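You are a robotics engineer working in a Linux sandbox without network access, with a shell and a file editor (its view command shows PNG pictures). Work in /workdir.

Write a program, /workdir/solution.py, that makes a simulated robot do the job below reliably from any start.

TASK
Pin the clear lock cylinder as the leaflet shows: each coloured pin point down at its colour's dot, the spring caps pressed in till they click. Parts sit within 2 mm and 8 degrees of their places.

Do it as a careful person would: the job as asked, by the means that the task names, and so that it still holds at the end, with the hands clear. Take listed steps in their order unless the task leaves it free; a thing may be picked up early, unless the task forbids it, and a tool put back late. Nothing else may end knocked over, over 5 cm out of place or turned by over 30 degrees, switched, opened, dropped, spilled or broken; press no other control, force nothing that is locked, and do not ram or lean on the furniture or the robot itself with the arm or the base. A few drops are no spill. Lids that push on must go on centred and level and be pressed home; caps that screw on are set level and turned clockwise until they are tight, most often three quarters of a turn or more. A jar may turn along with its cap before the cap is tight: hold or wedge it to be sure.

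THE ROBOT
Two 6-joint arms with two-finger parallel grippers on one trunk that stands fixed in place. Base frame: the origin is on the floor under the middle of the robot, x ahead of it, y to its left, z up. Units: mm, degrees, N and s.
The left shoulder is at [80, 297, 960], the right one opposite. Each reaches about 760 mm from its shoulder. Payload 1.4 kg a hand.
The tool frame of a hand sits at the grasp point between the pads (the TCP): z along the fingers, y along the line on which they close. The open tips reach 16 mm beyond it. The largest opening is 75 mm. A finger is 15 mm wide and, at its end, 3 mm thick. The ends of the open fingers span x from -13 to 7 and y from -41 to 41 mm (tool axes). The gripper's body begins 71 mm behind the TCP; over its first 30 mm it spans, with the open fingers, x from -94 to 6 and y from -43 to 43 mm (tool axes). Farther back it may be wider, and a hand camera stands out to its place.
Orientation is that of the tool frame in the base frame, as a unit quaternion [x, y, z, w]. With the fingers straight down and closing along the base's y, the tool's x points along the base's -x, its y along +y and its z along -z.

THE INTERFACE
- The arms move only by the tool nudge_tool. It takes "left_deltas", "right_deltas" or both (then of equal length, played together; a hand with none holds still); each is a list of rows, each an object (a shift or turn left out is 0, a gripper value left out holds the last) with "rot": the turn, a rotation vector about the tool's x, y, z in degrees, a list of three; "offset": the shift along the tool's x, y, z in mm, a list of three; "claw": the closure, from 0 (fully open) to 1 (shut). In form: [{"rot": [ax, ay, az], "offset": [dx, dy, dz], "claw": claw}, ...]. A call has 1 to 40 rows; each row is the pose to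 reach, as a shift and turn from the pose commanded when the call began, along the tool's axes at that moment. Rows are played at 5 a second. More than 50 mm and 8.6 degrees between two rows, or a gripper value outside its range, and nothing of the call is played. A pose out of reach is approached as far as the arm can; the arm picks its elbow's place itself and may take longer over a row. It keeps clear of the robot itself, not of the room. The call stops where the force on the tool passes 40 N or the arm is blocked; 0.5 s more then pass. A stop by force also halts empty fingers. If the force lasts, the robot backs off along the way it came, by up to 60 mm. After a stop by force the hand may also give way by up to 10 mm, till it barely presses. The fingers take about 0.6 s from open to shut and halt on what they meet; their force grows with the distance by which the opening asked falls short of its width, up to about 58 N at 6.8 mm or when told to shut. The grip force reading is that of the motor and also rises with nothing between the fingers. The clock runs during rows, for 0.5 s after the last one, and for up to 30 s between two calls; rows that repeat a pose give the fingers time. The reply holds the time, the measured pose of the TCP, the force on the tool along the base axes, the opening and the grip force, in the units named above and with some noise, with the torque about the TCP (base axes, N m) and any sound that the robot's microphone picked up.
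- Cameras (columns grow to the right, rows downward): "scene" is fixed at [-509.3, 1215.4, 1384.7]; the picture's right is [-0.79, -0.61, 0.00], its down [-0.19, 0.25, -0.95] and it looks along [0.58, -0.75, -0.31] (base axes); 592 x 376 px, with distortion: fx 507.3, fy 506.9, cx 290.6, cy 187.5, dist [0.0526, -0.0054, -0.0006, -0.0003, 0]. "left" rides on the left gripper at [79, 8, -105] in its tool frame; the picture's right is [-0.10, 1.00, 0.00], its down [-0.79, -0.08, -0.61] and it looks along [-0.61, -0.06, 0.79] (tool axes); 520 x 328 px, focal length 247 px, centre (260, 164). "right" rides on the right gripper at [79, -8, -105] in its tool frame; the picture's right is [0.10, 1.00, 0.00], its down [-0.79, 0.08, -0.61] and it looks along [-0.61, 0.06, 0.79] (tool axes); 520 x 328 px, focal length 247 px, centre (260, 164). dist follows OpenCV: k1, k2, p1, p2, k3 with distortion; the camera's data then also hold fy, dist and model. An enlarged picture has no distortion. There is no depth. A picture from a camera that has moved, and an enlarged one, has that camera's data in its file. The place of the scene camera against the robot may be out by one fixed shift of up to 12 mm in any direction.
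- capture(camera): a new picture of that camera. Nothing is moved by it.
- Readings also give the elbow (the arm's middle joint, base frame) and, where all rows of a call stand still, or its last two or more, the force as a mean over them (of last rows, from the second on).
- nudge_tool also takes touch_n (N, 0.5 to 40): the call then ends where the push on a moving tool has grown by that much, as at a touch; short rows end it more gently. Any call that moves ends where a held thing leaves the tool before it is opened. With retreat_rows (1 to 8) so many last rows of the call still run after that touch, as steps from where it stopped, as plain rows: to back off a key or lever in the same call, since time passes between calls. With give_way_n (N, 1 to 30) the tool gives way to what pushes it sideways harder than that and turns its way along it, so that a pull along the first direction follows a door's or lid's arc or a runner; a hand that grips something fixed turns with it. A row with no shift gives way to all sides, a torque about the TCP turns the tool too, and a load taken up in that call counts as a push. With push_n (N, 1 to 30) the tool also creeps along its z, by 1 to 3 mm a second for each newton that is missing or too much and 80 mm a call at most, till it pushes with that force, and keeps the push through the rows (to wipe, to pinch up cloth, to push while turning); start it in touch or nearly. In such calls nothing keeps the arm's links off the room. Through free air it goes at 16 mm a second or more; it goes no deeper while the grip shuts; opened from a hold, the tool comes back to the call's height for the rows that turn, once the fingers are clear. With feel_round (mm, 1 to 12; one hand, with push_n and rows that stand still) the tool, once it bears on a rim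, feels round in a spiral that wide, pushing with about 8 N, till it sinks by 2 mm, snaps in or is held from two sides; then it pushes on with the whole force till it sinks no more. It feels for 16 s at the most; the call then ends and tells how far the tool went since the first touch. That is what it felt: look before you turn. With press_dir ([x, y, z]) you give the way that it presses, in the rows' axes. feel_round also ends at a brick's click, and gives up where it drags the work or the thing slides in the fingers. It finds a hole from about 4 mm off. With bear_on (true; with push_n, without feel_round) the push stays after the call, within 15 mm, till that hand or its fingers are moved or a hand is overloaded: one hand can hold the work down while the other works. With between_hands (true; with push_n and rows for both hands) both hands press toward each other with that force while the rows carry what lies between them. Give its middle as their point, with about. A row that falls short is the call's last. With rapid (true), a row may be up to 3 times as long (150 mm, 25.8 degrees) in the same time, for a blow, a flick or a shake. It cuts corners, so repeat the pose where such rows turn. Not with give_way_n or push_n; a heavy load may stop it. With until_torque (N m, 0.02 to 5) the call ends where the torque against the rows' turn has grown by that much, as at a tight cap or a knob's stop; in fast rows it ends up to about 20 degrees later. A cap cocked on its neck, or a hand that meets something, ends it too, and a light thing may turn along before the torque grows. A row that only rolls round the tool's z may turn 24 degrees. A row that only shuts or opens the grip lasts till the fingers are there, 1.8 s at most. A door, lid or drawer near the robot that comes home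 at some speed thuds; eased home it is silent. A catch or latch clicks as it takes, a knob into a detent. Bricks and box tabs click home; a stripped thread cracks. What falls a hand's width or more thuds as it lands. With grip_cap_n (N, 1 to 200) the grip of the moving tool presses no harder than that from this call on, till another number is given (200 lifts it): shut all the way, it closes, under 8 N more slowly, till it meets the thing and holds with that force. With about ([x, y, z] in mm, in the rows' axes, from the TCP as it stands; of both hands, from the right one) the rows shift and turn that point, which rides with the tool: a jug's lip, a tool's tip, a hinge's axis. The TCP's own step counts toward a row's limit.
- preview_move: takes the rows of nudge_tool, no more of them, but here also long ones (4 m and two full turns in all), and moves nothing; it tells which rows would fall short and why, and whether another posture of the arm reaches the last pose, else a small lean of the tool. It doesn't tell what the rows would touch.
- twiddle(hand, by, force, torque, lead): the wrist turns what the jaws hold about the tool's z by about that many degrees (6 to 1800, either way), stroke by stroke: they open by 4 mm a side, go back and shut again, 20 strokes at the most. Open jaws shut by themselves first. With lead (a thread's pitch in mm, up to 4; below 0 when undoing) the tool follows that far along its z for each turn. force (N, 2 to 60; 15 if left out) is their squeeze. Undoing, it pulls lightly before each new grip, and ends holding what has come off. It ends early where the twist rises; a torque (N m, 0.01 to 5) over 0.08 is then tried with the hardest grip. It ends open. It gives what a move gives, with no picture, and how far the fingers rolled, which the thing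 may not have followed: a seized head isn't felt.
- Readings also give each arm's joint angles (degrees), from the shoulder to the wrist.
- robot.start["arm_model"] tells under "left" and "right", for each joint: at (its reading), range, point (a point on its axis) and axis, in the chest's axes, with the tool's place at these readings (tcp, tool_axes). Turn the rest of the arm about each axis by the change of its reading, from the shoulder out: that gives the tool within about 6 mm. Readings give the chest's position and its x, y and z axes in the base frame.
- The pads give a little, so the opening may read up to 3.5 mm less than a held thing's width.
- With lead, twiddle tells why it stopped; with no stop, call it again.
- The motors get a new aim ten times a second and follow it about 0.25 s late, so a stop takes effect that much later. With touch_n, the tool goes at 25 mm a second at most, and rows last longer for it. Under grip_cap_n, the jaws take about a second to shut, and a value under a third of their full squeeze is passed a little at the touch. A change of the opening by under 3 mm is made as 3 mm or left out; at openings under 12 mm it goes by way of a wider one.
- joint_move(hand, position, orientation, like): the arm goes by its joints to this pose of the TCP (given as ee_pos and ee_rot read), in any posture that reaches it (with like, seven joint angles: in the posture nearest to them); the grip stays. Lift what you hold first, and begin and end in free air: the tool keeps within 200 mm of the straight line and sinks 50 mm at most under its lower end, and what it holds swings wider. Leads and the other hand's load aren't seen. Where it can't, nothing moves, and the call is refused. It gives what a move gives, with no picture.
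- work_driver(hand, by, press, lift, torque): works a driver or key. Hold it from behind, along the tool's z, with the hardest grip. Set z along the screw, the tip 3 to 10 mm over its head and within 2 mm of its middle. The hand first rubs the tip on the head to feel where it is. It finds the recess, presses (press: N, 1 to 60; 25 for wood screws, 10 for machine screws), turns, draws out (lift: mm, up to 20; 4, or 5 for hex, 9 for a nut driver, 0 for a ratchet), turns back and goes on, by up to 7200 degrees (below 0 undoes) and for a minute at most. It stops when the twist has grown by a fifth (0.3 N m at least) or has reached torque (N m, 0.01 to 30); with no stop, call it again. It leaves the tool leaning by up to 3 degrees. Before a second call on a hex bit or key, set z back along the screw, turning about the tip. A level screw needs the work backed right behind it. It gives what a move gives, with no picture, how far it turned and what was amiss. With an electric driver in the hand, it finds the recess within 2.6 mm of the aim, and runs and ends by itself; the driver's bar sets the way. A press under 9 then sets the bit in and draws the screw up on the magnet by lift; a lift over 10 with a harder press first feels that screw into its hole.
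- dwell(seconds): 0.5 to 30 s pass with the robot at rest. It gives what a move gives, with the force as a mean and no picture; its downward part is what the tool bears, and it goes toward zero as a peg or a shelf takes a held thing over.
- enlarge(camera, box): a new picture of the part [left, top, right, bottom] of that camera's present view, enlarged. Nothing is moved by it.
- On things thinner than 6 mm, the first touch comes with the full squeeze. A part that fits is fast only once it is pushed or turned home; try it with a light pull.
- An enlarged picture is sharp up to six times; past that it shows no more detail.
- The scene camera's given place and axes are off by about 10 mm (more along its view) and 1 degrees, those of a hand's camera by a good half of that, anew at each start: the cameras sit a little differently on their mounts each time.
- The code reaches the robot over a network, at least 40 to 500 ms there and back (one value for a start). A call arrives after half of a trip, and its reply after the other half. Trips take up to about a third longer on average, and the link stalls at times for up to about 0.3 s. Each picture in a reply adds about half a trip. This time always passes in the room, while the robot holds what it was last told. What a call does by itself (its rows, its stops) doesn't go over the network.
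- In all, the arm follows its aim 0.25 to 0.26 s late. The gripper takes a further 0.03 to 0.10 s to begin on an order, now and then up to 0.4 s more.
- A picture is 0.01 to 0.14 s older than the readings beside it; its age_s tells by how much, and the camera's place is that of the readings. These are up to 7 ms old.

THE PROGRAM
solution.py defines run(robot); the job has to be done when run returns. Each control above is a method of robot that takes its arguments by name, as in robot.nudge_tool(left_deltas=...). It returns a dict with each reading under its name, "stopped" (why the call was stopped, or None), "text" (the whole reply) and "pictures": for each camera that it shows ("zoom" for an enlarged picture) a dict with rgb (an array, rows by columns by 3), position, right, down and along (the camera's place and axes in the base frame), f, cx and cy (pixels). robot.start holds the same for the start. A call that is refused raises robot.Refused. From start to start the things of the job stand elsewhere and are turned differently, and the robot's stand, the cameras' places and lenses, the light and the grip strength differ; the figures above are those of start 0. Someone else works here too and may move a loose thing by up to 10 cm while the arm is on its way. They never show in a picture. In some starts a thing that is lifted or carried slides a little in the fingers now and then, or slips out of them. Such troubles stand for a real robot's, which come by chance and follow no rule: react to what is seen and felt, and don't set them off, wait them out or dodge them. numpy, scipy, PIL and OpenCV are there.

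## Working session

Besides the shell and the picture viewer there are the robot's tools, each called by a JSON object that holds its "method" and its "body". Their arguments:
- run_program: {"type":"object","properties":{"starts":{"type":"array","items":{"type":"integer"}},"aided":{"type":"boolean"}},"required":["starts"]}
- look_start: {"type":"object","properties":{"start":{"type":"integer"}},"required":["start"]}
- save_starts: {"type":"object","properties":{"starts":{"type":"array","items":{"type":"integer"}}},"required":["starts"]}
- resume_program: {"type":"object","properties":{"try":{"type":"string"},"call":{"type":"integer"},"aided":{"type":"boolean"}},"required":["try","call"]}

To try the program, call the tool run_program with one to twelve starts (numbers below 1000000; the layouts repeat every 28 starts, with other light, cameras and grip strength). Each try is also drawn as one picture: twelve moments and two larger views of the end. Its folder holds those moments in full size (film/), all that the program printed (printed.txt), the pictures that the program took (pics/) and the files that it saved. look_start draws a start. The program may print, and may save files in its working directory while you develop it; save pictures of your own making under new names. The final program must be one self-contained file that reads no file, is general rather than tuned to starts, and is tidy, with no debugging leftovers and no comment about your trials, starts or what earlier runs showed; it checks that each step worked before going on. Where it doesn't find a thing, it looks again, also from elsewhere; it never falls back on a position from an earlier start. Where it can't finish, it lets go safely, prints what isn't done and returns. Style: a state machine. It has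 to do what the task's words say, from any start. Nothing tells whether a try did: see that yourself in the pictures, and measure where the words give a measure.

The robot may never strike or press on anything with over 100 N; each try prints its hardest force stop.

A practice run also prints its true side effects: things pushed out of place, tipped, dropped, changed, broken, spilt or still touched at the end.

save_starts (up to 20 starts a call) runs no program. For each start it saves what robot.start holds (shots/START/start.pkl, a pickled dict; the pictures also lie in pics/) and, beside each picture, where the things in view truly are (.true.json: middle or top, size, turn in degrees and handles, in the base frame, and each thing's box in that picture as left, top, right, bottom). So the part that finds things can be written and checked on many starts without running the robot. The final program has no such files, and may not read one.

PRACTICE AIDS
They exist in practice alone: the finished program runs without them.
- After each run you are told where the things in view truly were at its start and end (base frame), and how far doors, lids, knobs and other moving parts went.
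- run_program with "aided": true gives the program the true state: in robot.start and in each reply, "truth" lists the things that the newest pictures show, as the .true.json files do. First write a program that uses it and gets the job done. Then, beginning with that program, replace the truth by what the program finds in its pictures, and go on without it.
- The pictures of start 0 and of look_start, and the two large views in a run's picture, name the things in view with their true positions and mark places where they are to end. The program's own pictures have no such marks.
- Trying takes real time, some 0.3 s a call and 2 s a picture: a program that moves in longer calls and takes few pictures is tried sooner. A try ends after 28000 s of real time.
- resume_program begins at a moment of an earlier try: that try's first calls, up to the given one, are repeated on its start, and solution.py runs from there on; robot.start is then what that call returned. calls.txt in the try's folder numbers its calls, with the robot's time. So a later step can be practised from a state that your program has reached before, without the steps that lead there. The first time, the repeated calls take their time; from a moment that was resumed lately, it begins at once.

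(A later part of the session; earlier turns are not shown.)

```bash
cd /workdir; cat src/e_parts.py src/g_plan.py
```

```text
# ---------------------------------------------------------------- the loose parts
# A part's frame lies at the end that goes in first; z runs to its other end. For core and key,
# y is the side that must be up.

PROFILES = {colour: [(0, 2.5), (4, 6), (length - .8, 6), (length, 5.2)]
            for colour, length in PIN_LENGTH.items()}
PROFILES.update(driver=[(0, 4.5), (1.5, 6), (18.5, 6), (20, 4.5)],
                cap=[(0, 5.1), (20, 5.1), (20.9, 6), (26, 6), (26, 8), (36, 8), (37, 7)],
                core=[(0, 22), (2.5, 24.7), (128, 24.7), (128, 28), (146, 28)])
CAP_SHANK = 26
COIL_R, COIL_PITCH, COILS, WIRE_R = 4.7, 3.23, 6, .55
STOWED = dict(key=(KEY_X, -82, 44.8), core=(CRADLE_X, -131, 40.2))
SEATED = dict(key=(LOCK_X, 98.4, 58.8), core=(LOCK_X, 104.2, 58.8))
TRAVEL = dict(core=128, key=140)            # from the first touch to the seat
NOSE = dict(core=(0, 0, 0), key=(0, -10, 0))
BUTT = dict(core=(0, 17, 146), key=(0, -4.7, 199.5))
SHEAR_Z, CAP_HOME_Z = 83, 104.1
KEYWAY = (3.6, -18.3, 8.3)                  # half width, floor and roof
KEY_HALF, KEY_SHOULDER, KEY_LENGTH = 3, 140, 199.5
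BOW, BOW_R = np.array([0, -4.7, 172.5]), 27
KEY_LINES = [((-17.4, 6), (-17.4, 140)), ((6.8, 122), (6.8, 140)), ((12.3, 140), (12.3, 151)),
             ((-21.7, 140), (12.3, 140)), ((-17.4, 6), (-13, 0)), ((-13, 0), (-7.4, 0)),
             ((-7.4, 0), (-1.4, 6))]
ALONG_BORE = turn([90, 0, 0])


def round_edges(profile, eye):
    """The rims and flanks of a turned part that an eye sees."""
    edges = Edges()
    corners = np.array([(profile[0][0], 0), *profile, (profile[-1][0], 0)], float)
    normals = unit(np.diff(corners, axis=0))[:, ::-1] * (-1, 1)
    facing = np.arctan2(eye[1], eye[0])

    def outward(a):
        return np.stack([np.cos(facing + a), np.sin(facing + a), 0 * a], -1)

    for k, (z, radius) in enumerate(corners[1:-1]):
        out = outward(np.linspace(0, 2 * np.pi, int(14 + 1.5 * radius), endpoint=False))
        edges.add(z * EZ + radius * out, np.cross(EZ, out),
                  [up * EZ + side * out for up, side in normals[k:k + 2]])
    for (z, radius), (end, next_radius) in zip(profile, profile[1:]):
        if radius == next_radius and norm(eye[:2]) > radius:
            for out in outward(np.arccos(radius / norm(eye[:2])) * np.array([-1, 1])):
                edges.line(z * EZ + radius * out, end * EZ + radius * out,
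                           int(min(end - z, 20 + (end - z) / 2) / 1.5), [eye])
    return unhidden(edges.facing(eye), profile, eye)


def unhidden(rows, profile, eye):
    """Those edges that a turned body doesn't hide from the eye."""
    heights, radii = np.transpose(profile)
    ahead = rows[:, :1] + unit(eye - rows[:, :1]) * radii.max() * np.linspace(.1, 5, 30)[:, None]
    return rows[~(norm(ahead[..., :2]) < np.interp(ahead[..., 2], heights, radii, 0, 0) - .15).any(1)]


def cap_edges(eye):
    """The brass plug, and the near side of its spring, which is wound left-handed."""
    edges, plug = Edges(), PROFILES['cap'][1:]
    turns = np.linspace(0, COILS, 14 * COILS)[:, None]
    out = np.cos(2 * np.pi * turns) * EX - np.sin(2 * np.pi * turns) * EY
    wire = COIL_R * out + (WIRE_R + COIL_PITCH * turns) * EZ
    along = COIL_PITCH * EZ - 2 * np.pi * COIL_R * np.cross(EZ, out)
    near = out @ unit(eye * (1, 1, 0)) > -.3
    for side in (-WIRE_R, WIRE_R):
        edges.add((wire + side * unit(np.cross(along, eye - wire)))[near], along[near], [eye])
    return np.vstack([round_edges(plug, eye), unhidden(edges.facing(eye), plug, eye)])


def core_edges(eye):
    edges, (half, floor, roof) = Edges(), KEYWAY
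    slot = [(-half, floor, 146), (half, floor, 146), (half, roof, 146), (-half, roof, 146)]
    for a, b, count in zip(slot, slot[1:] + slot, (5, 20, 5, 20)):
        edges.line(a, b, count, [EZ])
    for side in (-1, 1):
        edges.line((1.5 * side, 28, 132), (1.5 * side, 28, 144), 12, [EY])
    return np.vstack([round_edges(PROFILES['core'], eye), edges.facing(eye)])


def key_edges(eye):
    """The key's outline, but for its cuts, which differ from lock to lock."""
    edges, side = Edges(), np.sign(eye[0]) * EX
    for a, b in KEY_LINES:
        count = 4 + int(norm(np.subtract(a, b)) / 4)
        edges.line(KEY_HALF * side + (0, *a), KEY_HALF * side + (0, *b), count, [side])
    edges.circle(KEY_HALF * side + BOW + 13 * EZ, 7, side, 20)
    a = np.radians(np.arange(-135, 136, 6))[:, None]
    out = np.cos(a) * EZ + np.sin(a) * EY
    for face in (side, -side):
        edges.add(KEY_HALF * face + BOW + BOW_R * out, np.cross(EX, out), [face, out])
    for (a, b), out in zip(KEY_LINES[1:3] + KEY_LINES[5:], (EY, EY, -EZ, EY - EZ)):
        edges.line((0, *a) - KEY_HALF * side, (0, *b) - KEY_HALF * side, 6, [out])
    return edges.facing(eye)


class Part:
    """A part and its pose: in the kit's frame while loose, the tool's while held, then the lock's."""

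    def __init__(self, kind, frame):
        self.kind, self.frame = kind, frame
        self.small = kind not in ('core', 'key')
        self.length = KEY_LENGTH if kind == 'key' else PROFILES[kind][-1][0]

    @classmethod
    def at(cls, kind, middle, axis):
        part = cls(kind, pose(turn([0, 0, heading(axis) + 90]) @ turn([angle(axis, EZ), 0, 0]), middle))
        part.frame = shifted(part.frame, -part.length / 2 * part.axis)
        return part

    @property
    def axis(self):
        return self.frame[:3, 2]

    @property
    def tip(self):
        return self.frame[:3, 3]

    @property
    def middle(self):
        return self.tip + self.length / 2 * self.axis

    def moved(self, frame):
        return Part(self.kind, frame @ self.frame)

    def reversed(self):
        return Part.at(self.kind, self.middle, -self.axis)

    def edges(self, eye):
        special = dict(core=core_edges, key=key_edges, cap=cap_edges).get(self.kind)
        return special(eye) if special else round_edges(PROFILES[self.kind], eye)

    def rods(self):
        if self.kind == 'key':
            return ([(apply(self.frame, BOW), self.frame[:3, 0], KEY_HALF, BOW_R)]
                    + [(apply(self.frame, (0, y, 75)), self.axis, 75, 4) for y in (-13, -5, 3)])
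        profile = PROFILES[self.kind]
        return [(self.tip + (z + end) / 2 * self.axis, self.axis, (end - z) / 2, max(radius, other))
                for (z, radius), (end, other) in zip(profile, profile[1:]) if end > z]

    def balls(self):
        """Balls that roughly fill the part, in its own frame."""
        if self.kind == 'key':
            return np.array([(0, y, z, 4) for y in (-13, 3) for z in range(4, 200, 12)]
                            + [(0, -28, BOW[2], 4), (0, 18, BOW[2], 4)])
        profile = np.array(PROFILES[self.kind])
        return np.array([(0, 0, z, np.interp(z, *profile.T))
                         for z in np.linspace(profile[1, 1], self.length - profile[-2, 1], 5)])

    def fit(self, views, spread, about=None, hidden=screened):
        """The part moved to match the views, and the share of its edges that were found.

        spread is the covariance of its shift and turn in its own axes, about a point of it.
        """
        pivot = pose(at=self.length / 2 * EZ if about is None else about)
        if self.small:
            spread = block_diag(spread[:5, :5], 25**2)

        def stepped(x):
            return self.frame @ pivot @ twist([*x[:5], 0] if self.small else x) @ inv(pivot)

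        def spun(spin):
            def tried(x):
                return stepped(x) @ pose(turn(self.small * (spin + x[5]) * EZ))

            def outline(eye, x, view):
                rows = self.edges(eye)
                return rows[~hidden(apply(tried(x), rows[:, 0]), view.eye)]

            x, _, share = fit_edges(views, outline, lambda x, view: inv(view.camera) @ tried(x), spread, slack=.9)
            return Part(self.kind, stepped(x)), share

        return max(map(spun, range(0, 360, 72 if self.kind == 'cap' else 360)), key=lambda fit: fit[1])


def rods_of(parts):
    return [rod for part in parts for rod in part.rods()]


def in_chamber(kind, k):
    """A pin or cap as it sits in a chamber once the key is in."""
    z = SHEAR_Z - PIN_LENGTH.get(kind, 0) if kind != 'cap' else CAP_HOME_Z
    return Part(kind, pose(at=(LOCK_X, CHAMBERS[k], z)))


def squared(held):
    """A part, given in the tool's frame, as the shutting pads centre it and turn it square."""
    if not held.small:
        return held
    pinched = held.tip + np.clip((9 * EZ - held.tip) @ held.axis, 0, held.length) * held.axis
    axis = unit(held.axis * (1, 0, 1))
    if abs(held.axis[1]) > .9:
        pinched, axis = held.middle, np.sign(held.axis[1]) * EY
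    return Part(held.kind, pose(swing(held.axis, axis), pinched * (1, 0, 1)) @ shifted(held.frame, -pinched))
# ---------------------------------------------------------------- choosing grips and viewpoints

Grip = collections.namedtuple('Grip', 'frame width cost')
Stand = collections.namedtuple('Stand', 'cost tool gap')
Plan = collections.namedtuple('Plan', 'cost arm grip pick site')
EASY, HOPELESS = 14, 70                     # costs of plans


def pinch(axes, on_part, on_pads):
    """The tool's pose that brings a point between the pads to a point of the part."""
    return pose(axes, np.subtract(on_part, axes @ on_pads))


def core_grips():
    for tilt, lean in itertools.product(range(0, 60, 10), range(-40, 41, 8)):
        for way, z, width, cost in ((90, 140, 56, 5), (90, 144, 56, 7), (90, 104, 49.4, 0),
                                    (90, 85, 49.4, 0), (-90, 75, 49.4, 0)):
            yield Grip(pinch(ALONG_BORE.T @ attitude(way, tilt, lean), z * EZ, (-3, 0, 2)), width,
                       cost + abs(tilt - 35) / 20 + abs(lean) / 20)


def key_grips():
    """Aslant over the bow, one finger on the key's shoulder; a fallen key with the very fingertips."""
    shoulder = np.array([0, 12.3, KEY_SHOULDER])
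    for slant, tilt, shallow in itertools.product((30, 35, 40), range(15, 55, 5), range(4)):
        axes = ALONG_BORE.T @ attitude(0, tilt, slant)
        width = (shoulder - BOW) @ axes[:, 1] + BOW_R
        yield Grip(pinch(axes, shoulder, (-1, width / 2, 9 + shallow)), width, 2 + 2 * shallow + abs(tilt - 25) / 20)
    span = unit(shoulder - BOW)
    bow_end, blade = BOW - BOW_R * span, np.array([(0, -17.4, 131), (0, 6.8, 131)])
    for ends, tilts in (((bow_end, shoulder), (-44, -40, -36, 34, 38)), (blade, (-20, 0, 20))):
        for face, (a, b), tilt in itertools.product((-1, 1), (ends, ends[::-1]), tilts):
            across = unit(b - a)
            axes = np.array([np.cross(across, face * EX), across, face * EX]).T @ turn([0, tilt, 0])
            corner = np.array([FINGER_FACE if tilt < 0 else FINGER_BACK[-1] if tilt else 1.5, 0, FINGER_TIP])
            yield Grip(pinch(axes, (a + b) / 2 + 2 * face * EX, corner), norm(b - a), 8)


def small_grips(kind):
    """Across the upper end, from end to end, and for a cap also by its spring."""
    top, width = PROFILES[kind][-1][0], 2 * PROFILES[kind][-2][1]
    ways = [(tilt, 0, top - down, 0, width, (5 - min(down, 5))**2 / 5 + abs(tilt - 25) / 25)
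            for tilt in range(-110, 151, 5) for down in (1, 3, 5, 8)[:4 - (kind == 'cap')]]
    ways += [(0, lean, top / 2, aside, top, 3 + abs(aside)) for lean in (-90, 90) for aside in (0, -4, 4)]
    if kind == 'cap':
        ways += [(side * tilt, 0, z, 0, 10.2, 2) for side in (-1, 1) for tilt in (70, 90, 110) for z in (7, 12)]
    for (tilt, lean, z, aside, across, cost), shallow in itertools.product(ways, (0, 2, 4)):
        yield Grip(pinch(attitude(0, tilt, lean), z * EZ, (1, aside, 9 + shallow)), across, cost + shallow)
    if kind != 'cap':
        # A leaning hand reaches farthest, but its upper finger needs a deep hold.
        for tilt, side, lean, down in itertools.product(range(30, 61, 5), (-1, 1), (20, 30, 35, 40), (4, 6)):
            yield Grip(pinch(attitude(0, tilt, side * lean), (top - down) * EZ, (1, 0, 9)), width + 4,
                       lean / 2 + 2 * (6 - down))


@functools.cache
def grips(kind):
    """The ways to hold a part, as tool poses in its frame."""
    return list(core_grips() if kind == 'core' else key_grips() if kind == 'key' else small_grips(kind))


@functools.cache
def settled_grips(kind):
    """The same ways, as they are once the pads have turned the part square."""
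    return [grip._replace(frame=inv(squared(Part(kind, inv(grip.frame))).frame)) for grip in grips(kind)]


SPINS = np.array([pose(turn([0, 0, a])) for a in range(0, 360, 10)])


class Site:
    """Where a part is taken or let go: its poses there (one will do), and the way in and out."""

    def __init__(self, name, frames, approach, costs=0, hole=None):
        self.name, self.frames, self.approach = name, np.array(frames), np.array(approach)
        self.costs, self.hole = np.array(costs), hole
        self.stands = {}

    def tools(self, arm, holds):
        """The tool's poses, and what they cost, for each of a stack of holds on the part."""
        tools, costs = self.frames @ holds[:, None], self.costs
        if self.name == 'hole':
            sink = sink_of(holds)[:, None]
            tools[..., 2, 3] -= sink
            costs = costs + np.where(sink > 5, (10 - sink)**2 / 3, np.inf)
        return tools, costs + posture_cost(arm, tools, self.approach)

    def stand(self, arm, grip, rods):
        """The best pose and opening of the hand here, for one grip."""
        key = arm, grip.frame.tobytes()
        if key not in self.stands:
            (tools,), (costs,) = self.tools(arm, grip.frame[None])
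            self.stands[key] = best_stand(tools, costs, self.approach, grip.width, rods)
        return self.stands[key]

    def release(self, arm, grip, rods):
        """The stand for letting go; a little above the mat where the fingertips would touch it first."""
        for height in (0, 2, 4, 7, 12) if self.name == 'mat' else (0,):
            raised = Site(self.name, shifted(self.frames, height * EZ), self.approach, self.costs)
            stand = raised.stand(arm, grip, rods)
            if stand.tool is not None:
                return stand
        raise Trouble(f'the {arm.held.kind} cannot be put in place as it is held')


def mouth_of(hole):
    """The mouth of a chamber or, counting on from those, of a hole in the caps' rack."""
    if hole < len(CHAMBERS):
        return Lock.to_kit((LOCK_X, CHAMBERS[hole], LOCK_TOP))
    return np.array([*RACK[hole - len(CHAMBERS)], RACK_Z], float)


def seat_of(kind, short=0):
    """The pose of core or key when it is so many millimetres short of home."""
    return Lock.frame @ pose(ALONG_BORE, SEATED[kind] - short * EY)


def hole_site(hole):
    return Site('hole', shifted(SPINS, mouth_of(hole)), 24 * EZ, hole=hole)


def bore_site(kind):
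    """Core and key are carried in only so far; the fingers push them the rest of the way."""
    shorts = dict(core=(50, 68), key=(6, 14))[kind]
    return Site('bore', [seat_of(kind, short) for short in shorts],
                (TRAVEL[kind] + 14 - shorts[0]) * seat_of(kind)[:3, 2], (0, 1))


def site_of(part):
    """The place where a part is; a driver may be taken by either end."""
    if not part.small:
        return Site('mat', [part.frame], 45 * EZ)
    ways = [part] + [part.reversed()] * (part.kind == 'driver')
    return Site('mat', np.vstack([way.frame @ SPINS for way in ways]), 30 * EZ)


def free_places(kind, rods, count, rng):
    """Poses in which a part could lie on the mat with room all round it, its grips facing up."""
    spots = rng.uniform((BOARD[0] + 45, BOARD[2] + 45, 0), (BOARD[1] - 45, BOARD[3] - 45, 0), (3000, 3))
    middles, axes = resting(kind, spots, rng.uniform(-np.pi, np.pi, len(spots)), 1)
    length, radius = PROFILES[kind][-1]
    line = middles[:, None] + np.linspace(-.5, .5, 7)[:, None] * length * axes[:, None]
    line[..., 2] = MAT_Z + radius + 8
    room = clearance(np.dstack([line, np.zeros(line.shape[:2])]), rods, FIXTURES[:-1], far=50)
    free = (room > radius + 12) & (terrain(line) == MAT_Z).all(1)
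    frames = np.array([Part.at(kind, *place).frame for place in zip(middles[free], axes[free][:count])])
    return frames.reshape(-1, 4, 4) @ pose(turn(-90 * EZ * (kind != 'core')))


def stood_up(frames):
    """Upright poses on the mat in place of lying ones."""
    return np.array([pose(at=(*frame[:2, 3], MAT_Z)) for frame in frames]).reshape(-1, 4, 4)


def refuge(kind, rods, rng):
    """Where a held part can be put down: the key in its stand, any other on the mat."""
    if kind == 'key':
        return Site('mat', [pose(ALONG_BORE, STOWED[kind])], 45 * EZ)
    frames = free_places(kind, rods, 200 if kind == 'core' else 30, rng)
    if kind != 'core':
        frames = np.vstack([frame @ SPINS[::3] for frame in (*frames, *stood_up(frames))])
    return Site('mat', frames, 40 * EZ)


def reach_of(grip):
    """How far a small part that stands upright reaches below the fingers."""
    balls = carried(grip, hand_balls(0)[:16])
    return (balls[..., 2] - balls[..., 3]).min(-1)


def sink_of(grip):
    """How deep into a hole the part is taken before it is let go."""
    return np.minimum(reach_of(grip) - 1.5, 10)


def posture_cost(arm, tools, approach):
    """For a stack of poses, each reached by a straight approach: infinite where out of reach."""
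    body = hand_balls(0)[-24:]
    lowest = (tools[..., 2, :3] @ body[:, :3].T - body[:, 3]).min(-1) + tools[..., 2, 3]
    cost = np.where((lowest > -1) & (joint_room(arm.solve(backed(tools, approach[2]))) > 0), 0, np.inf)
    for share in (0, 1):
        q = arm.solve(shifted(tools, share * approach))
        room = np.minimum(joint_room(q), np.nan_to_num(q[..., 2] - 22) / 2)
        cost = cost + np.where(room > 3, np.maximum(14 - room, 0)**2 / 30
                               + (q[..., 0] / 62)**8 + (q[..., 4] / 40)**2 + (q[..., 5] / 90)**2, np.inf)
    for tool in arm.shunned:
        alike = np.interp((tools * tool)[..., :3, :3].sum((-1, -2)), (2.7, 3), (0, 1))
        cost = cost + 10 * alike * (norm((tools - tool)[..., :3, 3]) < 45)
    return cost


def backed(tools, height):
    """Poses drawn back upward in the pads' own plane, so that the fingers clear what is between them."""
    tools = tools.copy()
    tools[..., :3, 3] += height * unit(EZ - tools[..., 2:3, 1] * tools[..., :3, 1])
    return tools


def opened(tools, by):
    """Poses raised so that the lower finger, opened by so much, is no lower than when shut."""
    tools = tools.copy()
    tools[..., 2, 3] += by / 2 * np.abs(tools[..., 2, 1])
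    return tools


def best_stand(tools, costs, approach, width, rods):
    """The cheapest of the tool's poses once crowding is counted, with the opening to use.

    What lies right under the fingertips crowds them less than what stands beside them.
    """
    hopeful = np.argsort(costs)[:min(40, np.isfinite(costs).sum())]
    best = Stand(np.inf, None, None)
    for spare, extra in ((10, 0), (6, 3)) if width else ((0, 0),):
        if len(hopeful) and costs.min() + extra < best.cost:
            gap, there = min(width + spare, FULL_GAP), opened(tools[hopeful], spare * (width < 45))
            sweep = np.array([shifted(there, share * approach) for share in (0, .3, 1)]
                             + [backed(there, height) for height in (3, .4 * approach[2], approach[2])])
            lowest, *others = clearance(carried(sweep, hand_balls(gap)), rods, far=6)
            room = np.min([np.maximum(lowest, 2.5 * lowest), *others], 0)
            total = costs[hopeful] + extra + np.interp(room, (-.81, -.8, .5, 1.5, 3, 5), (1e9, 40, 13, 6, 2, 0))
            if total.min() < min(best.cost, 1e3):
                best = Stand(total.min(), tools[hopeful[total.argmin()]], gap)
    return best


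def best_plan(arms, kind, source, target, rods, limit):
    """The cheapest way to take a part from site to site, if there is one under the limit."""
    def postures(site, ways):
        holds = np.array([grip.frame for grip in ways])
        return np.array([site.tools(arm, holds)[1].min(1, initial=np.inf) for arm in arms])

    taken, settled, best = grips(kind), settled_grips(kind), None
    first, second = postures(source, taken), postures(target, settled)
    least = first + second + [grip.cost for grip in taken]
    for which, k in zip(*np.unravel_index(np.argsort(least, None), least.shape)):
        if least[which, k] >= limit - .5:
            break
        arm, grip = arms[which], taken[k]
        pick = source.stand(arm, grip, rods)
        if grip.cost + pick.cost + second[which, k] < limit:
            cost = grip.cost + pick.cost + target.stand(arm, settled[k], rods).cost
            if cost < limit:
                best, limit = Plan(cost, arm, grip, pick, target), cost
    return best


def relay_plan(arms, kind, source, target, rods, limit, rng):
    """A plan to lay a part down where it can be taken better; its cost is that of both legs."""
    best = None
    for attempt in range(100):
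        places = free_places(kind, rods, 4 + 80 // (1 + attempt), rng)
        stops = Site('mat', stood_up(places) if kind == 'driver' and attempt % 4 < 2 else places, source.approach)
        onward = best_plan([arms[attempt % 2]], kind, stops, target, rods, min(limit, 25))
        if onward:
            stop = site_of(Part(kind, onward.pick.tool @ inv(onward.grip.frame)))
            first = best_plan(arms, kind, source, stop, rods, limit - onward.cost)
            if first:
                limit = first.cost + onward.cost
                best = first._replace(cost=limit)
        if best and best.cost < 3 * attempt + 12:
            break
    return best


def best_touch(arms, point, approach, rods):
    """An arm, a tool pose and a point of the shut fingers with which to press on a point."""
    if approach[2]:
        pad, choices = (4.5, 0, FINGER_TIP), itertools.product(range(-60, 61, 10), range(5, 50, 5), [0])
    else:
        pad, choices = (-1, 4, 8), itertools.product((-15, 0, 15), range(0, 55, 5), range(0, 30, 5))
    choices = np.array(list(choices))
    tools = np.array([pinch(attitude(*choice), point, pad) for choice in choices])
    stands = {arm: best_stand(tools, posture_cost(arm, tools, approach) + np.abs(choices) @ (.02, .15, .05),
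                              approach, 0, rods) for arm in arms}
    arm = min(arms, key=lambda arm: stands[arm].cost + 3 * (arm is not arms[0]))
    if stands[arm].tool is None:
        raise Trouble('no hand can press there')
    return arm, stands[arm].tool, np.array(pad)


@functools.cache
def glances():
    """Tool axes, each with a direction in the picture's free half and a share of the distance."""
    draws = np.random.default_rng(0).uniform((-170, -30, -45, -.6, -.42, .9),
                                             (170, 80, 45, .6, -.2, 1.5), (5000, 6))
    return (np.array([attitude(*draw[:3]) for draw in draws]),
            unit(np.c_[draws[:, 3:5], np.ones(len(draws))]), draws[:, 5])


def viewpoint(arm, point, distance, fault, rods, room=18):
    """Joint readings from which the camera sees a point; fault(eyes) rates the camera's places."""
    axes, sights, shares = glances()
    eyes = point - np.einsum('nij,nj->ni', axes @ arm.lens[:3, :3], sights) * shares[:, None] * distance
    tools = np.tile(np.eye(4), (len(axes), 1, 1))
    tools[:, :3, :3], tools[:, :3, 3] = axes, eyes - axes @ arm.lens[:3, 3]
    q = arm.solve(tools)
    cost = fault(eyes) + 20 * shares + np.abs(q - arm.q).max(1) / 12 + (q[:, 4] / 25)**2
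    fit = (joint_room(q) > 5) & (q[:, 2] > 35) & (q[:, 2] < 150) & (tools[:, 2, 3] > 70)
    order = np.nonzero(fit)[0][np.argsort(cost[fit])]
    for some in np.array_split(order, 1 + len(order) // 40) if len(order) else []:
        free = clearance(carried(tools[some], hand_balls(arm.gap)), rods, far=room + 1) > room
        if free.any():
            return q[some[free.argmax()]]
    raise Trouble(f'the {arm.name} camera finds no place to look from')


def vantages(arms, spots, weights, count, rng):
    """Arms and joint readings from which, taken together, the spots are seen best from above."""
    options = []
    for arm in arms:
        draws = rng.uniform((-140, -30, -20, -230, -480), (140, 15, 20, 100, 510), (3000, 5))
        tools = np.array([pose(attitude(*draw[:3]), (*draw[3:], 180)) for draw in draws])
        tools = tools[clearance(carried(tools, hand_balls(0)), boxes=()) > 25]
        q = arm.solve(tools)
        view = copy.deepcopy(arm.wide)
        view.hide([apply(inv(arm.lens), hull) for hull in hand_hulls(0, 4)])
        for k in np.nonzero((joint_room(q) > 5) & (q[:, 2] > 40) & (q[:, 2] < 140))[0]:
            view.camera = tools[k] @ arm.lens
            seen = view.shows(view.project(spots), 15) & ~screened(spots, view.eye, [RACK_BLOCK])
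            options.append((arm, q[k], view.eye, seen * unit(view.eye - spots)[:, 2]**4))
    chosen = []
    for _ in range(count):
        best = max(options, key=lambda option: weights @ option[3])
        weights = weights * (1 - .6 * best[3])
        options = [option for option in options if norm(option[2] - best[2]) > 90]
        chosen.append(best)
    return [option[:2] for option in sorted(chosen, key=lambda o: (o[0].name, o[1][5] > 0, o[2][1]))]
```

```bash
cd /workdir; cat src/f_find.py
```

```text
# ---------------------------------------------------------------- finding the parts

TINTS = dict(red=(1, .38, .35), yellow=(1, .87, .3), green=(.48, 1, .57), orange=(1, .63, .33),
             blue=(.35, .54, 1), purple=(.79, .48, 1), driver=(1, .93, .86), cap=(1, .78, .35))
CRISP = 10000
SIGHTS = dict(core=((120, 100), (10, 80)), key=((170, 90), (40, 90)))     # close-ups: where, how wide


def complex_of(pixels):
    return np.ascontiguousarray(pixels, np.float32).view(np.complex64)[..., 0]


def pixels_of(numbers):
    return np.ascontiguousarray(numbers, np.complex64)[..., None].view(np.float32)


def grain(view):
    """How the edges run in a picture, as doubled angles; near CRISP in size where one stands out."""
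    image = np.sqrt(view.smooth())
    field = ((cv2.Sobel(image, -1, 1, 0) + 1j * cv2.Sobel(image, -1, 0, 1))**2).sum(2)
    field = pixels_of(field / (np.abs(field) + 4 + .2 * cv2.blur(np.abs(field), (9, 9))))
    return (CRISP * (cv2.blur(field, (45, 45)) - cv2.GaussianBlur(field, (0, 0), .8))).astype(np.int16)


@functools.cache
def stencil(kind):
    """A turned part's outline: points and steps (along it, to its side, toward the eye), and
    for each the end that must face the eye for it to show."""
    profile, rows = PROFILES[kind], []
    if kind == 'cap':
        rows += [(z, side, 2, 0, 2, 0, 0) for z in range(1, 20, 2) for side in (-3, 0, 3)]
        rows += [(31.5, side, 7, 5, 0, 0, 0) for side in (-3.5, 0, 3.5)]
        profile = profile[2:]
    for (z, radius), (end, other) in zip(profile, profile[1:]):
        count = min(int((end - z) / 3), 12)
        rows += [(z + s * (end - z), side * (radius + s * (other - radius)), 0,
                  (end - z) / count, side * (other - radius) / count, 0, 0)
                 for s in (np.arange(count) + .5) / max(count, 1) for side in (-1, 1)]
    rims = dict(driver=[(.8, 5.5, -1), (19.2, 5.5, 1)], cap=[(20, 5.5, -9), (36.2, 7.8, 1)],
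                core=[(1, 24, -1), (128, 28, 0), (146, 28, 1)])
    for z, radius, end in rims.get(kind, [(1.5, 4, -1), (profile[-1][0] - .4, 5.8, 1)]):
        count = 12 if radius < 10 else 24
        for a in (np.arange(count) + .5) * 2 * np.pi / count:
            out = radius * np.array([np.cos(a), np.sin(a)])
            rows.append((z, *out, 0, *(out[::-1] * (-1, 1) * 2 * np.pi / count), end * (a > np.pi)))
    rows = np.array(rows, np.float32)
    rows[:, 0] -= profile[-1][0] / 2
    return rows[:, :3].T, rows[:, 3:6].T, rows[:, 6]


def out_of_sight(points, eye):
    return screened(points, eye, [RACK_BLOCK])


def in_sight(view, points, margin=8, hidden=out_of_sight):
    seen = view.shows(view.project(points), margin)
    seen[seen] = ~hidden(points[seen], view.eye)
    return seen


def likeness(views, grains, kind, middles, axes):
    """For each pose of a part, how well its outline matches the views that show it (about 0 to 1)."""
    if len(middles) > 2000:
        return np.concatenate([likeness(views, grains, kind, middles[k:k + 2000], axes[k:k + 2000])
                               for k in range(0, len(middles), 2000)])
    points, steps, ends = stencil(kind)
    total, count = np.zeros(len(middles)), np.full(len(middles), .7)
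    for view, field in zip(views, grains):
        seen = in_sight(view, middles)
        middle, axis = middles[seen], axes[seen]
        side = unit(np.cross(axis, view.eye - middle))
        centre = complex_of(view.project(middle))[:, None]
        spans = np.stack([axis, side, np.cross(side, axis)], 1)
        depths = ((spans @ view.camera[:3, 2]) * view.scale(middle)[:, None] / view.f).astype(np.float32)
        spans = (complex_of(view.project(middle[:, None] + spans)) - centre) * (1 + depths)
        at = spans @ points / (1 + depths @ points)
        along = spans @ steps - at * (depths @ steps)
        facing = np.sign(((view.eye - middle) * axis).sum(1))[:, None]
        along *= (ends == 0) | (ends == facing)
        length = np.abs(along) + 1e-6
        found = complex_of(sample(field, pixels_of(centre + at))) / CRISP
        total[seen] += ((found * along.conj()**2).real / length).sum(1) / length.sum(1)
        count[seen] += 1
    return total / count * (1.2 if kind == 'cap' else 1)


def terrain(points):
    """The height of what a small part would rest on under each point."""
    height = ground(points).astype(float)
    for local, boxes in ((points, [*HOLDER_BLOCKS, RACK_BLOCK]), (Lock.from_kit(points), [PLINTH])):
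        for box in boxes:
            height[((local[..., :2] > box[:2]) & (local[..., :2] < box[3:5])).all(-1)] = box[5]
    return height


def resting(kind, spots, yaws, slopes):
    """Middles and axes of a part that lies at the spots, sloping more or less over any step."""
    part = Part(kind, pose())
    along, radii = part.balls()[:, 2] - part.length / 2, part.balls()[:, 3]
    flat = np.stack([np.cos(yaws), np.sin(yaws), 0 * yaws], -1)
    under = terrain(spots[:, None] + 1.2 * along[:, None] * flat[:, None])
    rise = (under[:, -1] - under[:, 0]) * slopes + radii[-1] - radii[0]
    axes = unit(flat + rise[:, None] / (along[-1] - along[0] + 5) * EZ)
    return np.c_[spots[:, :2], (under + radii - along * axes[:, 2:]).max(1)], axes


def sunk(kind, middles, axes):
    """How far each pose would have the part stuck in the bench or a fixture, or an end afloat."""
    part, upright = Part(kind, pose()), np.abs(axes[:, 2]) > .98
    balls = np.tile(part.balls()[[[0, 1], [3, 4]]], (len(middles), 1, 1, 1))
    balls[..., :3] = middles[:, None, None] + (balls[..., 2:3] - part.length / 2) * axes[:, None, None]
    room = np.sort(clearance(balls, far=8))
    afloat = np.where(upright, room[:, 0], room[:, 1] - 6 * np.abs(axes[:, 2]))
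    in_holder = upright & (norm(middles[:, None, :2] - HOLDERS).min(1) < 2)
    return (np.maximum(-room[:, 0] - 1.2, 0) + np.maximum(afloat - 1.5, 0) / 2) * ~in_holder


def peaks(points, scores, apart, count):
    """Indices of the best points that keep a distance from each other."""
    order, found = np.argsort(-scores)[:20000], []
    while len(order) and len(found) < count:
        found.append(order[0])
        order = order[norm(points[order] - points[order[0]]) > apart]
    return np.array(found, int)


def climb(score, middles, axes, shift, tilt, rng, draws):
    """Improves each pose by ever finer random steps; returns the poses and their scores."""
    rows = np.arange(len(middles))
    for width in .65**np.arange(6):
        steps = width * rng.normal(size=(2, len(rows), draws, 3))
        steps[:, :, 0] = 0
        moved, tilted = middles[:, None] + shift * steps[0], unit(axes[:, None] + tilt * steps[1])
        scores = score(moved.reshape(-1, 3), tilted.reshape(-1, 3)).reshape(-1, draws)
        best = scores.argmax(1)
        middles, axes = moved[rows, best], tilted[rows, best]
    return middles, axes, scores.max(1)


def busy_spots(views, grains, spots):
    """Those of the spots round which the views show edges that run in several directions."""
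    total, count = np.zeros(len(spots)), np.full(len(spots), .3)
    for view, field in zip(views, grains):
        field = field / np.float32(CRISP)
        mixed = cv2.blur(norm(field), (35, 35)) - norm(cv2.blur(field, (35, 35)))
        seen = in_sight(view, spots)
        total[seen] += sample(mixed, view.project(spots[seen]))
        count[seen] += 1
    return spots[total / count > .045]


def white_of(view):
    """The colour that the grey mat has in a view."""
    pixels = view.project(np.mgrid[-150:130:12, -290:330:12, MAT_Z:MAT_Z + 1].reshape(3, -1).T)
    mat = sample(view.rgb, pixels)[view.shows(pixels)] + 1.
    mat = mat / mat.max(1, keepdims=True)
    mat = mat[mat.min(1) > .75]
    return np.median(mat, 0) if len(mat) > 5 else np.ones(3)


def tints(views, clouds, hidden=out_of_sight):
    """The colour of each cloud of points, brightness aside; glare counts for little."""
    total = np.full((len(clouds), 3), 1e-6)
    for view in views:
        rgb = sample(view.rgb, view.project(clouds)) + 1.
        weight = np.interp(rgb.max(2), (15, 60, 240, 254), (.03, 1, 1, .03))
        weight *= in_sight(view, clouds.reshape(-1, 3), 2, hidden).reshape(weight.shape)
        rgb /= white_of(view)
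        total += (rgb * (weight / rgb.max(2))[..., None]).sum(1)
    return total / total.max(1, keepdims=True)


def discord(views, kind, middles, axes, hidden=out_of_sight):
    """How far the colour that the views show at each pose is from the kind's own."""
    cloud = np.random.default_rng(0).uniform(-2.5, 2.5, (20, 3))
    below_top = np.linspace(6, 13 if kind in PIN_LENGTH else 7, len(cloud))[:, None]
    seen = 1 - tints(views, middles[:, None] + (PROFILES[kind][-1][0] / 2 - below_top) * axes.reshape(-1, 1, 3)
                     + cloud, hidden)
    wanted = 1 - np.array(TINTS[kind])
    depth = np.clip(seen @ wanted / (wanted @ wanted), *((0, 2.5) if kind == 'driver' else (.5, 1.4)))
    return norm(seen - depth[:, None] * wanted)


class Search:
    """Looks for loose parts in a set of views."""

    def __init__(self, views):
        self.views, self.rng = views, np.random.default_rng(0)
        self.fine = [grain(view) for view in views]
        self.coarse = [cv2.GaussianBlur(field, (0, 0), 1.8) for field in self.fine]

    def score(self, kind, middles, axes):
        unlikely = 0
        if kind != 'core':
            perched = (terrain(middles) > MAT_Z) & (axes[:, 2] < .98)
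            unlikely = .05 * sunk(kind, middles, axes) + .07 * perched
        return likeness(self.views, self.fine, kind, middles, axes) - unlikely

    def lying(self, kind, spots, turns, count):
        """The most promising ways for a part to lie at the spots."""
        grains = [cv2.GaussianBlur(field, (0, 0), 5) for field in self.fine] if kind == 'core' else self.coarse
        tried = []
        for some in np.array_split(spots, 1 + len(spots) * turns // 20000):
            yaws = (np.arange(turns) + self.rng.random((len(some), 1))) * 2 * np.pi / turns
            poses = resting(kind, np.repeat(some, turns, 0), yaws.ravel(), self.rng.uniform(.3, 1.6, yaws.size))
            scores = likeness(self.views, grains, kind, *poses)
            tried.append([values[np.argsort(-scores)[:4000]] for values in (*poses, scores)])
        middles, axes, scores = map(np.concatenate, zip(*tried))
        best = peaks(middles + 6 * axes, scores, 6, count)
        return middles[best], axes[best]

    def refine(self, kind, middles, axes, shift, tilt):
        """The best few of many rough poses, made exact, as (score, part)."""
        score = functools.partial(self.score, kind)
        for draws, kept in ((30, 20), (150, 12)):
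            middles, axes, scores = climb(score, middles, axes, shift, tilt, self.rng, draws)
            if kind != 'core':
                scores -= 1.2 * np.maximum(discord(self.views, kind, middles, axes) - .06, 0)
            best = peaks(middles + 6 * axes, scores, 4, kept)
            middles, axes, scores = middles[best], axes[best], scores[best]
        return [(value, Part.at(kind, middle, axis)) for value, middle, axis in zip(scores, middles, axes)]

    def small(self, kinds, spots):
        """Candidates for pins and caps at the spots, as (score, part)."""
        spots, found, lying = busy_spots(self.views, self.fine, spots), [], {}
        for kind in kinds if len(spots) else []:
            length = PROFILES[kind][-1][0]
            shape = kind if kind == 'cap' else 'driver' if length < 24 else 'orange'
            if shape not in lying:
                lying[shape] = self.lying(shape, spots, *((18, 250) if kind == 'cap' else (9, 60)))
            middles, axes = lying[shape]
            if kind in PIN_LENGTH:
                middles, axes = np.tile(middles, (2, 1)), np.vstack([axes, -axes])
            found += self.refine(kind, middles, axes, 2, np.array([.15, .15, .25]))
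            middles = np.c_[spots[:, :2], ground(spots) + length / 2]
            axes = np.tile(-EZ if kind == 'cap' else EZ, (len(spots), 1))
            best = peaks(middles, likeness(self.views, self.coarse, kind, middles, axes), 8, 30)
            found += self.refine(kind, middles[best], axes[best], np.array([1, 1, 0]), 0)
            middles = np.array([(x, y, MAT_Z + length / 2) for x, y in HOLDERS])
            found += self.refine(kind, middles, np.tile(EZ, (len(middles), 1)), 0, 0)
        return [self.vetted(score, part) for score, part in found if score > .19]

    def vetted(self, score, part):
        """A candidate fitted edge by edge; the share of its edges that are found counts toward its score."""
        views = [view for view in self.views if in_sight(view, part.middle[None])[0]]
        part, share = refit(part, views, 1)
        return score / 2 + .3 * share * len(views) / (len(views) + .4) + .03 * (part.axis[2] > .98), part

    def stowed(self):
        """Candidates for the key in its stand, the core in its cradle and caps in their rack."""
        parts = [Part(kind, pose(ALONG_BORE, at)) for kind, at in STOWED.items()]
        parts += [Part('cap', pose(at=(x, y, RACK_Z - CAP_SHANK))) for x, y in RACK]
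        fits = [part.fit(self.views, np.diag([.5, .5, .5, 1, 1, 1])**2) for part in parts]
        return [(share - .25, part) for part, share in fits]

    def key(self):
        """Candidates for the key farther along its stand, where it tips onto its shoulder or its bow."""
        middle = pose(at=KEY_LENGTH / 2 * EZ)
        keys = [Part('key', pose(ALONG_BORE, STOWED['key']) @ middle
                     @ twist([0, .15 * abs(along), -along, -.18 * along, 0, 0]) @ inv(middle))
                for along in range(-30, 46, 5)]
        for spread in ([.5, 2, 3, 2, .5, 2], [.5, 1, 1, 1, .5, 1]):
            keys, shares = zip(*[key.fit(self.views, np.diag(spread)**2) for key in keys])
        return [(share - .28, key) for key, share in zip(keys, shares)]

    def core(self, spots):
        """Candidates for the core, each rolled so that its mark lies where the views show red."""
        middles, axes = self.lying('core', spots, 48, 100)
        middles, axes = np.vstack([middles, middles - 18 * axes]), np.tile(axes, (2, 1))
        rolls = np.array([pose(turn(roll * EZ)) for roll in range(-100, 101, 2)])
        stripe, found = np.array([(0, 28, z, 0) for z in range(133, 144)], float), []
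        for score, core in self.refine('core', middles, axes, 3, .07)[:4]:
            for _ in range(2):
                seen = tints(self.views, carried(core.frame @ rolls, stripe)[..., :3])
                redness = seen[:, 0] - seen[:, 1] + .5 * seen[:, 2]
                redness -= cv2.blur(redness, (1, 15)).ravel()
                core = Part('core', core.frame @ rolls[redness.argmax()])
                core, share = core.fit(self.views, np.diag([1.5, 1.5, 1.5, 2, 2, 4])**2)
            found.append(((score + share + redness.max()) / 3.2, core))
        return found

    def candidates(self, kinds, middle, reach):
        """Candidates for parts of these kinds within reach of a place."""
        fine, coarse = (spots[norm((spots - middle)[:, :2]) < reach] for spots in map(bench_spots, (3, 6)))
        found = self.stowed() + self.small([kind for kind in kinds if kind in TINTS], fine)
        if 'key' in kinds:
            found += self.key()
        if 'core' in kinds:
            found += self.core(coarse[coarse[:, 1] < -40])
        return found


def bench_spots(step):
    spots = np.mgrid[BENCH_FRONT - 30:245:step, -550:505:step, 18:19].reshape(3, -1).T.astype(float)
    return spots[Leaflet.distance(spots) > 0]


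def find_leaflet(views):
    """The leaflet's frame, by its pale face standing out from the bench at its foot and sides; or None."""
    up, half = np.cross(EY, Leaflet.FACE), Leaflet.HALF_WIDTH * EY
    rims = np.array([np.linspace(-.9 * half, .9 * half, 8)]
                    + [np.linspace(end + 15 * up, end + 120 * up, 8) for end in (half, -half)])
    inward = 8 * np.array([up, -EY, EY])[:, None]
    frames = [twist([x, y, 0, 0, 0, yaw])
              for x, y, yaw in itertools.product(range(150, 290, 8), range(-200, 240, 8), range(-20, 21, 2))]
    points = np.array([apply(frame, [rims + inward, rims - inward]) for frame in frames])
    total, count = 0, 2
    for view in views:
        image, pixels = view.smooth(), view.project(points)
        pale, seen = sample(image.min(2) / (image.max(2) + 1), pixels), view.shows(pixels).all(1)
        total, count = total + ((pale[:, 0] - pale[:, 1]) * seen).sum(-1), count + seen.sum(-1)
    best = (total / count).sum(1).argmax()
    foot, *sides = total[best] / count[best]
    return frames[best] if min(foot, sum(sides)) > .3 else None


def sights_of(part):
    """The close-ups that a part is measured in, as (point, span)."""
    return [(part.tip + z * part.axis, span)
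            for z, span in SIGHTS.get(part.kind, [(part.length / 2, part.length + 20)])]


def refit(part, views, shift, hidden=screened):
    """Fits a part that may be off by shift mm, keeping it on what it stands or lies on."""
    def fit(guess, *doubt):
        return guess.fit(views, np.diag(doubt)**2, hidden=hidden)

    if not part.small:
        return fit(part, shift, shift / 2, shift, .5, 1, 2)
    if abs(part.axis[2]) > .98:
        return fit(part, shift, shift, .2, .3, .3, .1)
    leaning = fit(part, shift, .7, shift, 3, 3 * shift, .1)
    if abs(part.axis[2]) > .45 or np.ptp(terrain(apply(part.frame, part.balls()[:, :3]))):
        return leaning
    middles, axes = resting(part.kind, part.middle[None], np.radians([heading(part.axis)]), 1)
    flat = fit(Part.at(part.kind, middles[0], axes[0]), shift, .2, shift, .7, 3 * shift, .1)
    return flat if flat[1] > leaning[1] - .08 else leaning


def best_fit(part, fit, guesses, good):
    """What fit(guess, shift) makes of a part's pose or, where that is clearly better, of other guesses."""
    def merit(result):
        found, share = result
        return share - min(.002 * (angle(found.axis, part.axis) + norm(found.middle - part.middle)), .05)

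    usual = fit(part, 1.5)
    if usual[1] > good:
        return usual
    results = [fit(guess, 2.5) for guess in guesses]
    for kept in (5, 3, 2):
        results += [fit(found, 1.5) for found, _ in sorted(results, key=merit)[-kept:]]
    best = max(results, key=merit)
    return best if merit(best) > merit(usual) + .04 else usual


def confirm(part, views, rods):
    """The part as close-ups show it near the place where it is thought to be, or None."""
    def hidden(points, eye):
        return screened(points, eye) | behind_rods(points, eye, rods)

    def fit(guess, shift):
        ways = [guess] + [guess.reversed()] * (part.kind in PIN_LENGTH)
        return max((refit(way, views, shift, hidden) for way in ways), key=lambda result: result[1])

    middle, yaws = pose(at=part.middle), (-12, 12) if part.small and abs(part.axis[2]) < .98 else ()
    steps = [(*turn(a * EZ) @ (far, 0, 0), 0, 0, yaw)
             for far, yaw in [(4, 0), (8, 0), *[(4, yaw) for yaw in yaws]] for a in range(0, 360, 60)]
    found, share = best_fit(part, fit, [part.moved(middle @ twist(step) @ inv(middle)) for step in steps], .72)
    off_colour = part.kind in PIN_LENGTH and discord(views, part.kind, found.middle[None], found.axis) > .25
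    return found if share > .5 and not off_colour else None


def fit_in_hand(held, tool, views):
    """A held part's pose in the tool's frame, or None; it may have slid and turned between the pads."""
    def fit(guess, shift):
        rock = shift if held.kind == 'key' else 1
        axes, doubt = np.kron(np.eye(2), guess.frame[:3, :3]), np.diag([shift, .6, shift, rock, 4, rock])
        found, share = guess.moved(tool).fit(views, axes.T @ doubt**2 @ axes, apply(inv(guess.frame), 9 * EZ))
        return found.moved(inv(tool)), share

    pads = pose(at=9 * EZ)
    slips = [(x, 0, z, 0, tilt, 0) for tilt in (0, -6, 6, -12, 12, -20, 20, -30, 30, -42, 42)
             for x, z in ((-2, -1.5), (2, 1.5))] + [(x, 0, .7 * x, 0, 0, 0) for x in (-10, -6, 6, 10)]
    guesses = [held.moved(pads @ twist(slip) @ inv(pads)) for slip in slips]
    if held.kind == 'key':
        # Once off its shoulder, the key is pinched across its round bow.
        bow = pose(at=-apply(held.frame, BOW))
        guesses += [held.moved(twist(slip) @ bow)
                    for slip in np.random.default_rng(0).normal((4, 0, 17, 0, 0, 0), (3, 0, 4, 3, 5, 3), (40, 6))]
    found, share = best_fit(held, fit, guesses, .78 if held.small else .62)
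    # One picture tells little of a small part's distance from the camera.
    sight = unit(9 * EZ - apply(inv(tool), views[0].eye))
    farther = (apply(found.frame @ inv(held.frame), 9 * EZ) - 9 * EZ) @ sight
    return found.moved(pose(at=-.7 * held.small * farther * sight)) if share > .4 else None


def seen_in_lock(part, views):
    """Whether the views show a pin or cap in its place, through the clear housing."""
    def plated(points, eye):
        x0, y0, _, x1, y1, top = TOWER
        plates = (x0, y0, top - 2, x1, y1, top), (x0, y0, 0, x1, y0 + 2, top), (x0, y1 - 2, 0, x1, y1, top)
        return behind(Lock.from_kit(points), Lock.from_kit(eye), plates)

    def but_top(points, eye):
        return plated(points, eye) | (points[:, 2] < points[:, 2].max() - 2.5)

    found, share = part.moved(Lock.frame).fit(views, np.diag([.3, .3, .8, .3, .3, 1])**2, hidden=but_top)
    if part.kind not in PIN_LENGTH:
        return share > .55 and discord(views, part.kind, found.middle[None], found.axis, plated)[0] < .22
    patch = found.tip + found.length * EZ + np.random.default_rng(0).uniform(-1, 1, (30, 3)) * (3, 1, 0)
    on, beside = (np.log(tints(views, np.array([patch - far * EY, patch + far * EY]), plated)) for far in (2, 9))
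    hue = np.log(TINTS[part.kind]) - np.log(TINTS[part.kind]).mean()
    # An empty chamber shows the core's brass, so a warm colour has to stand out more.
    return share > .3 and (on - beside).mean(0) @ hue > (.25 if hue.argmax() == 0 else .13) * hue @ hue


def dot_colours(views):
    """The colours of the dots in the chambers' order, and by how much that beats the next best."""
    disc = np.random.default_rng(0).uniform(-2.3, 2.3, (20, 3)) * (1, 1, 0)
    seen = unit(1 - tints(views, Lock.to_kit([(DOT_X, y, DOT_Z) for y in CHAMBERS])[:, None] + disc))
    ranked = sorted((sum(norm(dot - unit(1 - np.array(TINTS[colour]))) for dot, colour in zip(seen, order)),
                     order) for order in itertools.permutations(PIN_LENGTH))
    return ranked[0][1], ranked[1][0] - ranked[0][0]


def overlap(a, b):
    ours, theirs = (carried(part.frame, part.balls()) for part in (a, b))
    return (norm(ours[:, None, :3] - theirs[:, :3]) < .65 * (ours[:, 3:] + theirs[:, 3])).any()


def select(candidates, wanted, known, least):
    """The best candidates that fill the wanted numbers of each kind without overlapping."""
    wanted, chosen = collections.Counter(wanted), []
    for score, part in sorted(candidates, key=lambda entry: -entry[0] - .06 * (entry[1].kind == 'cap')):
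        if score > least and wanted[part.kind] and not any(overlap(part, other) for other in known + chosen):
            wanted[part.kind] -= 1
            chosen.append(part)
    return chosen
```

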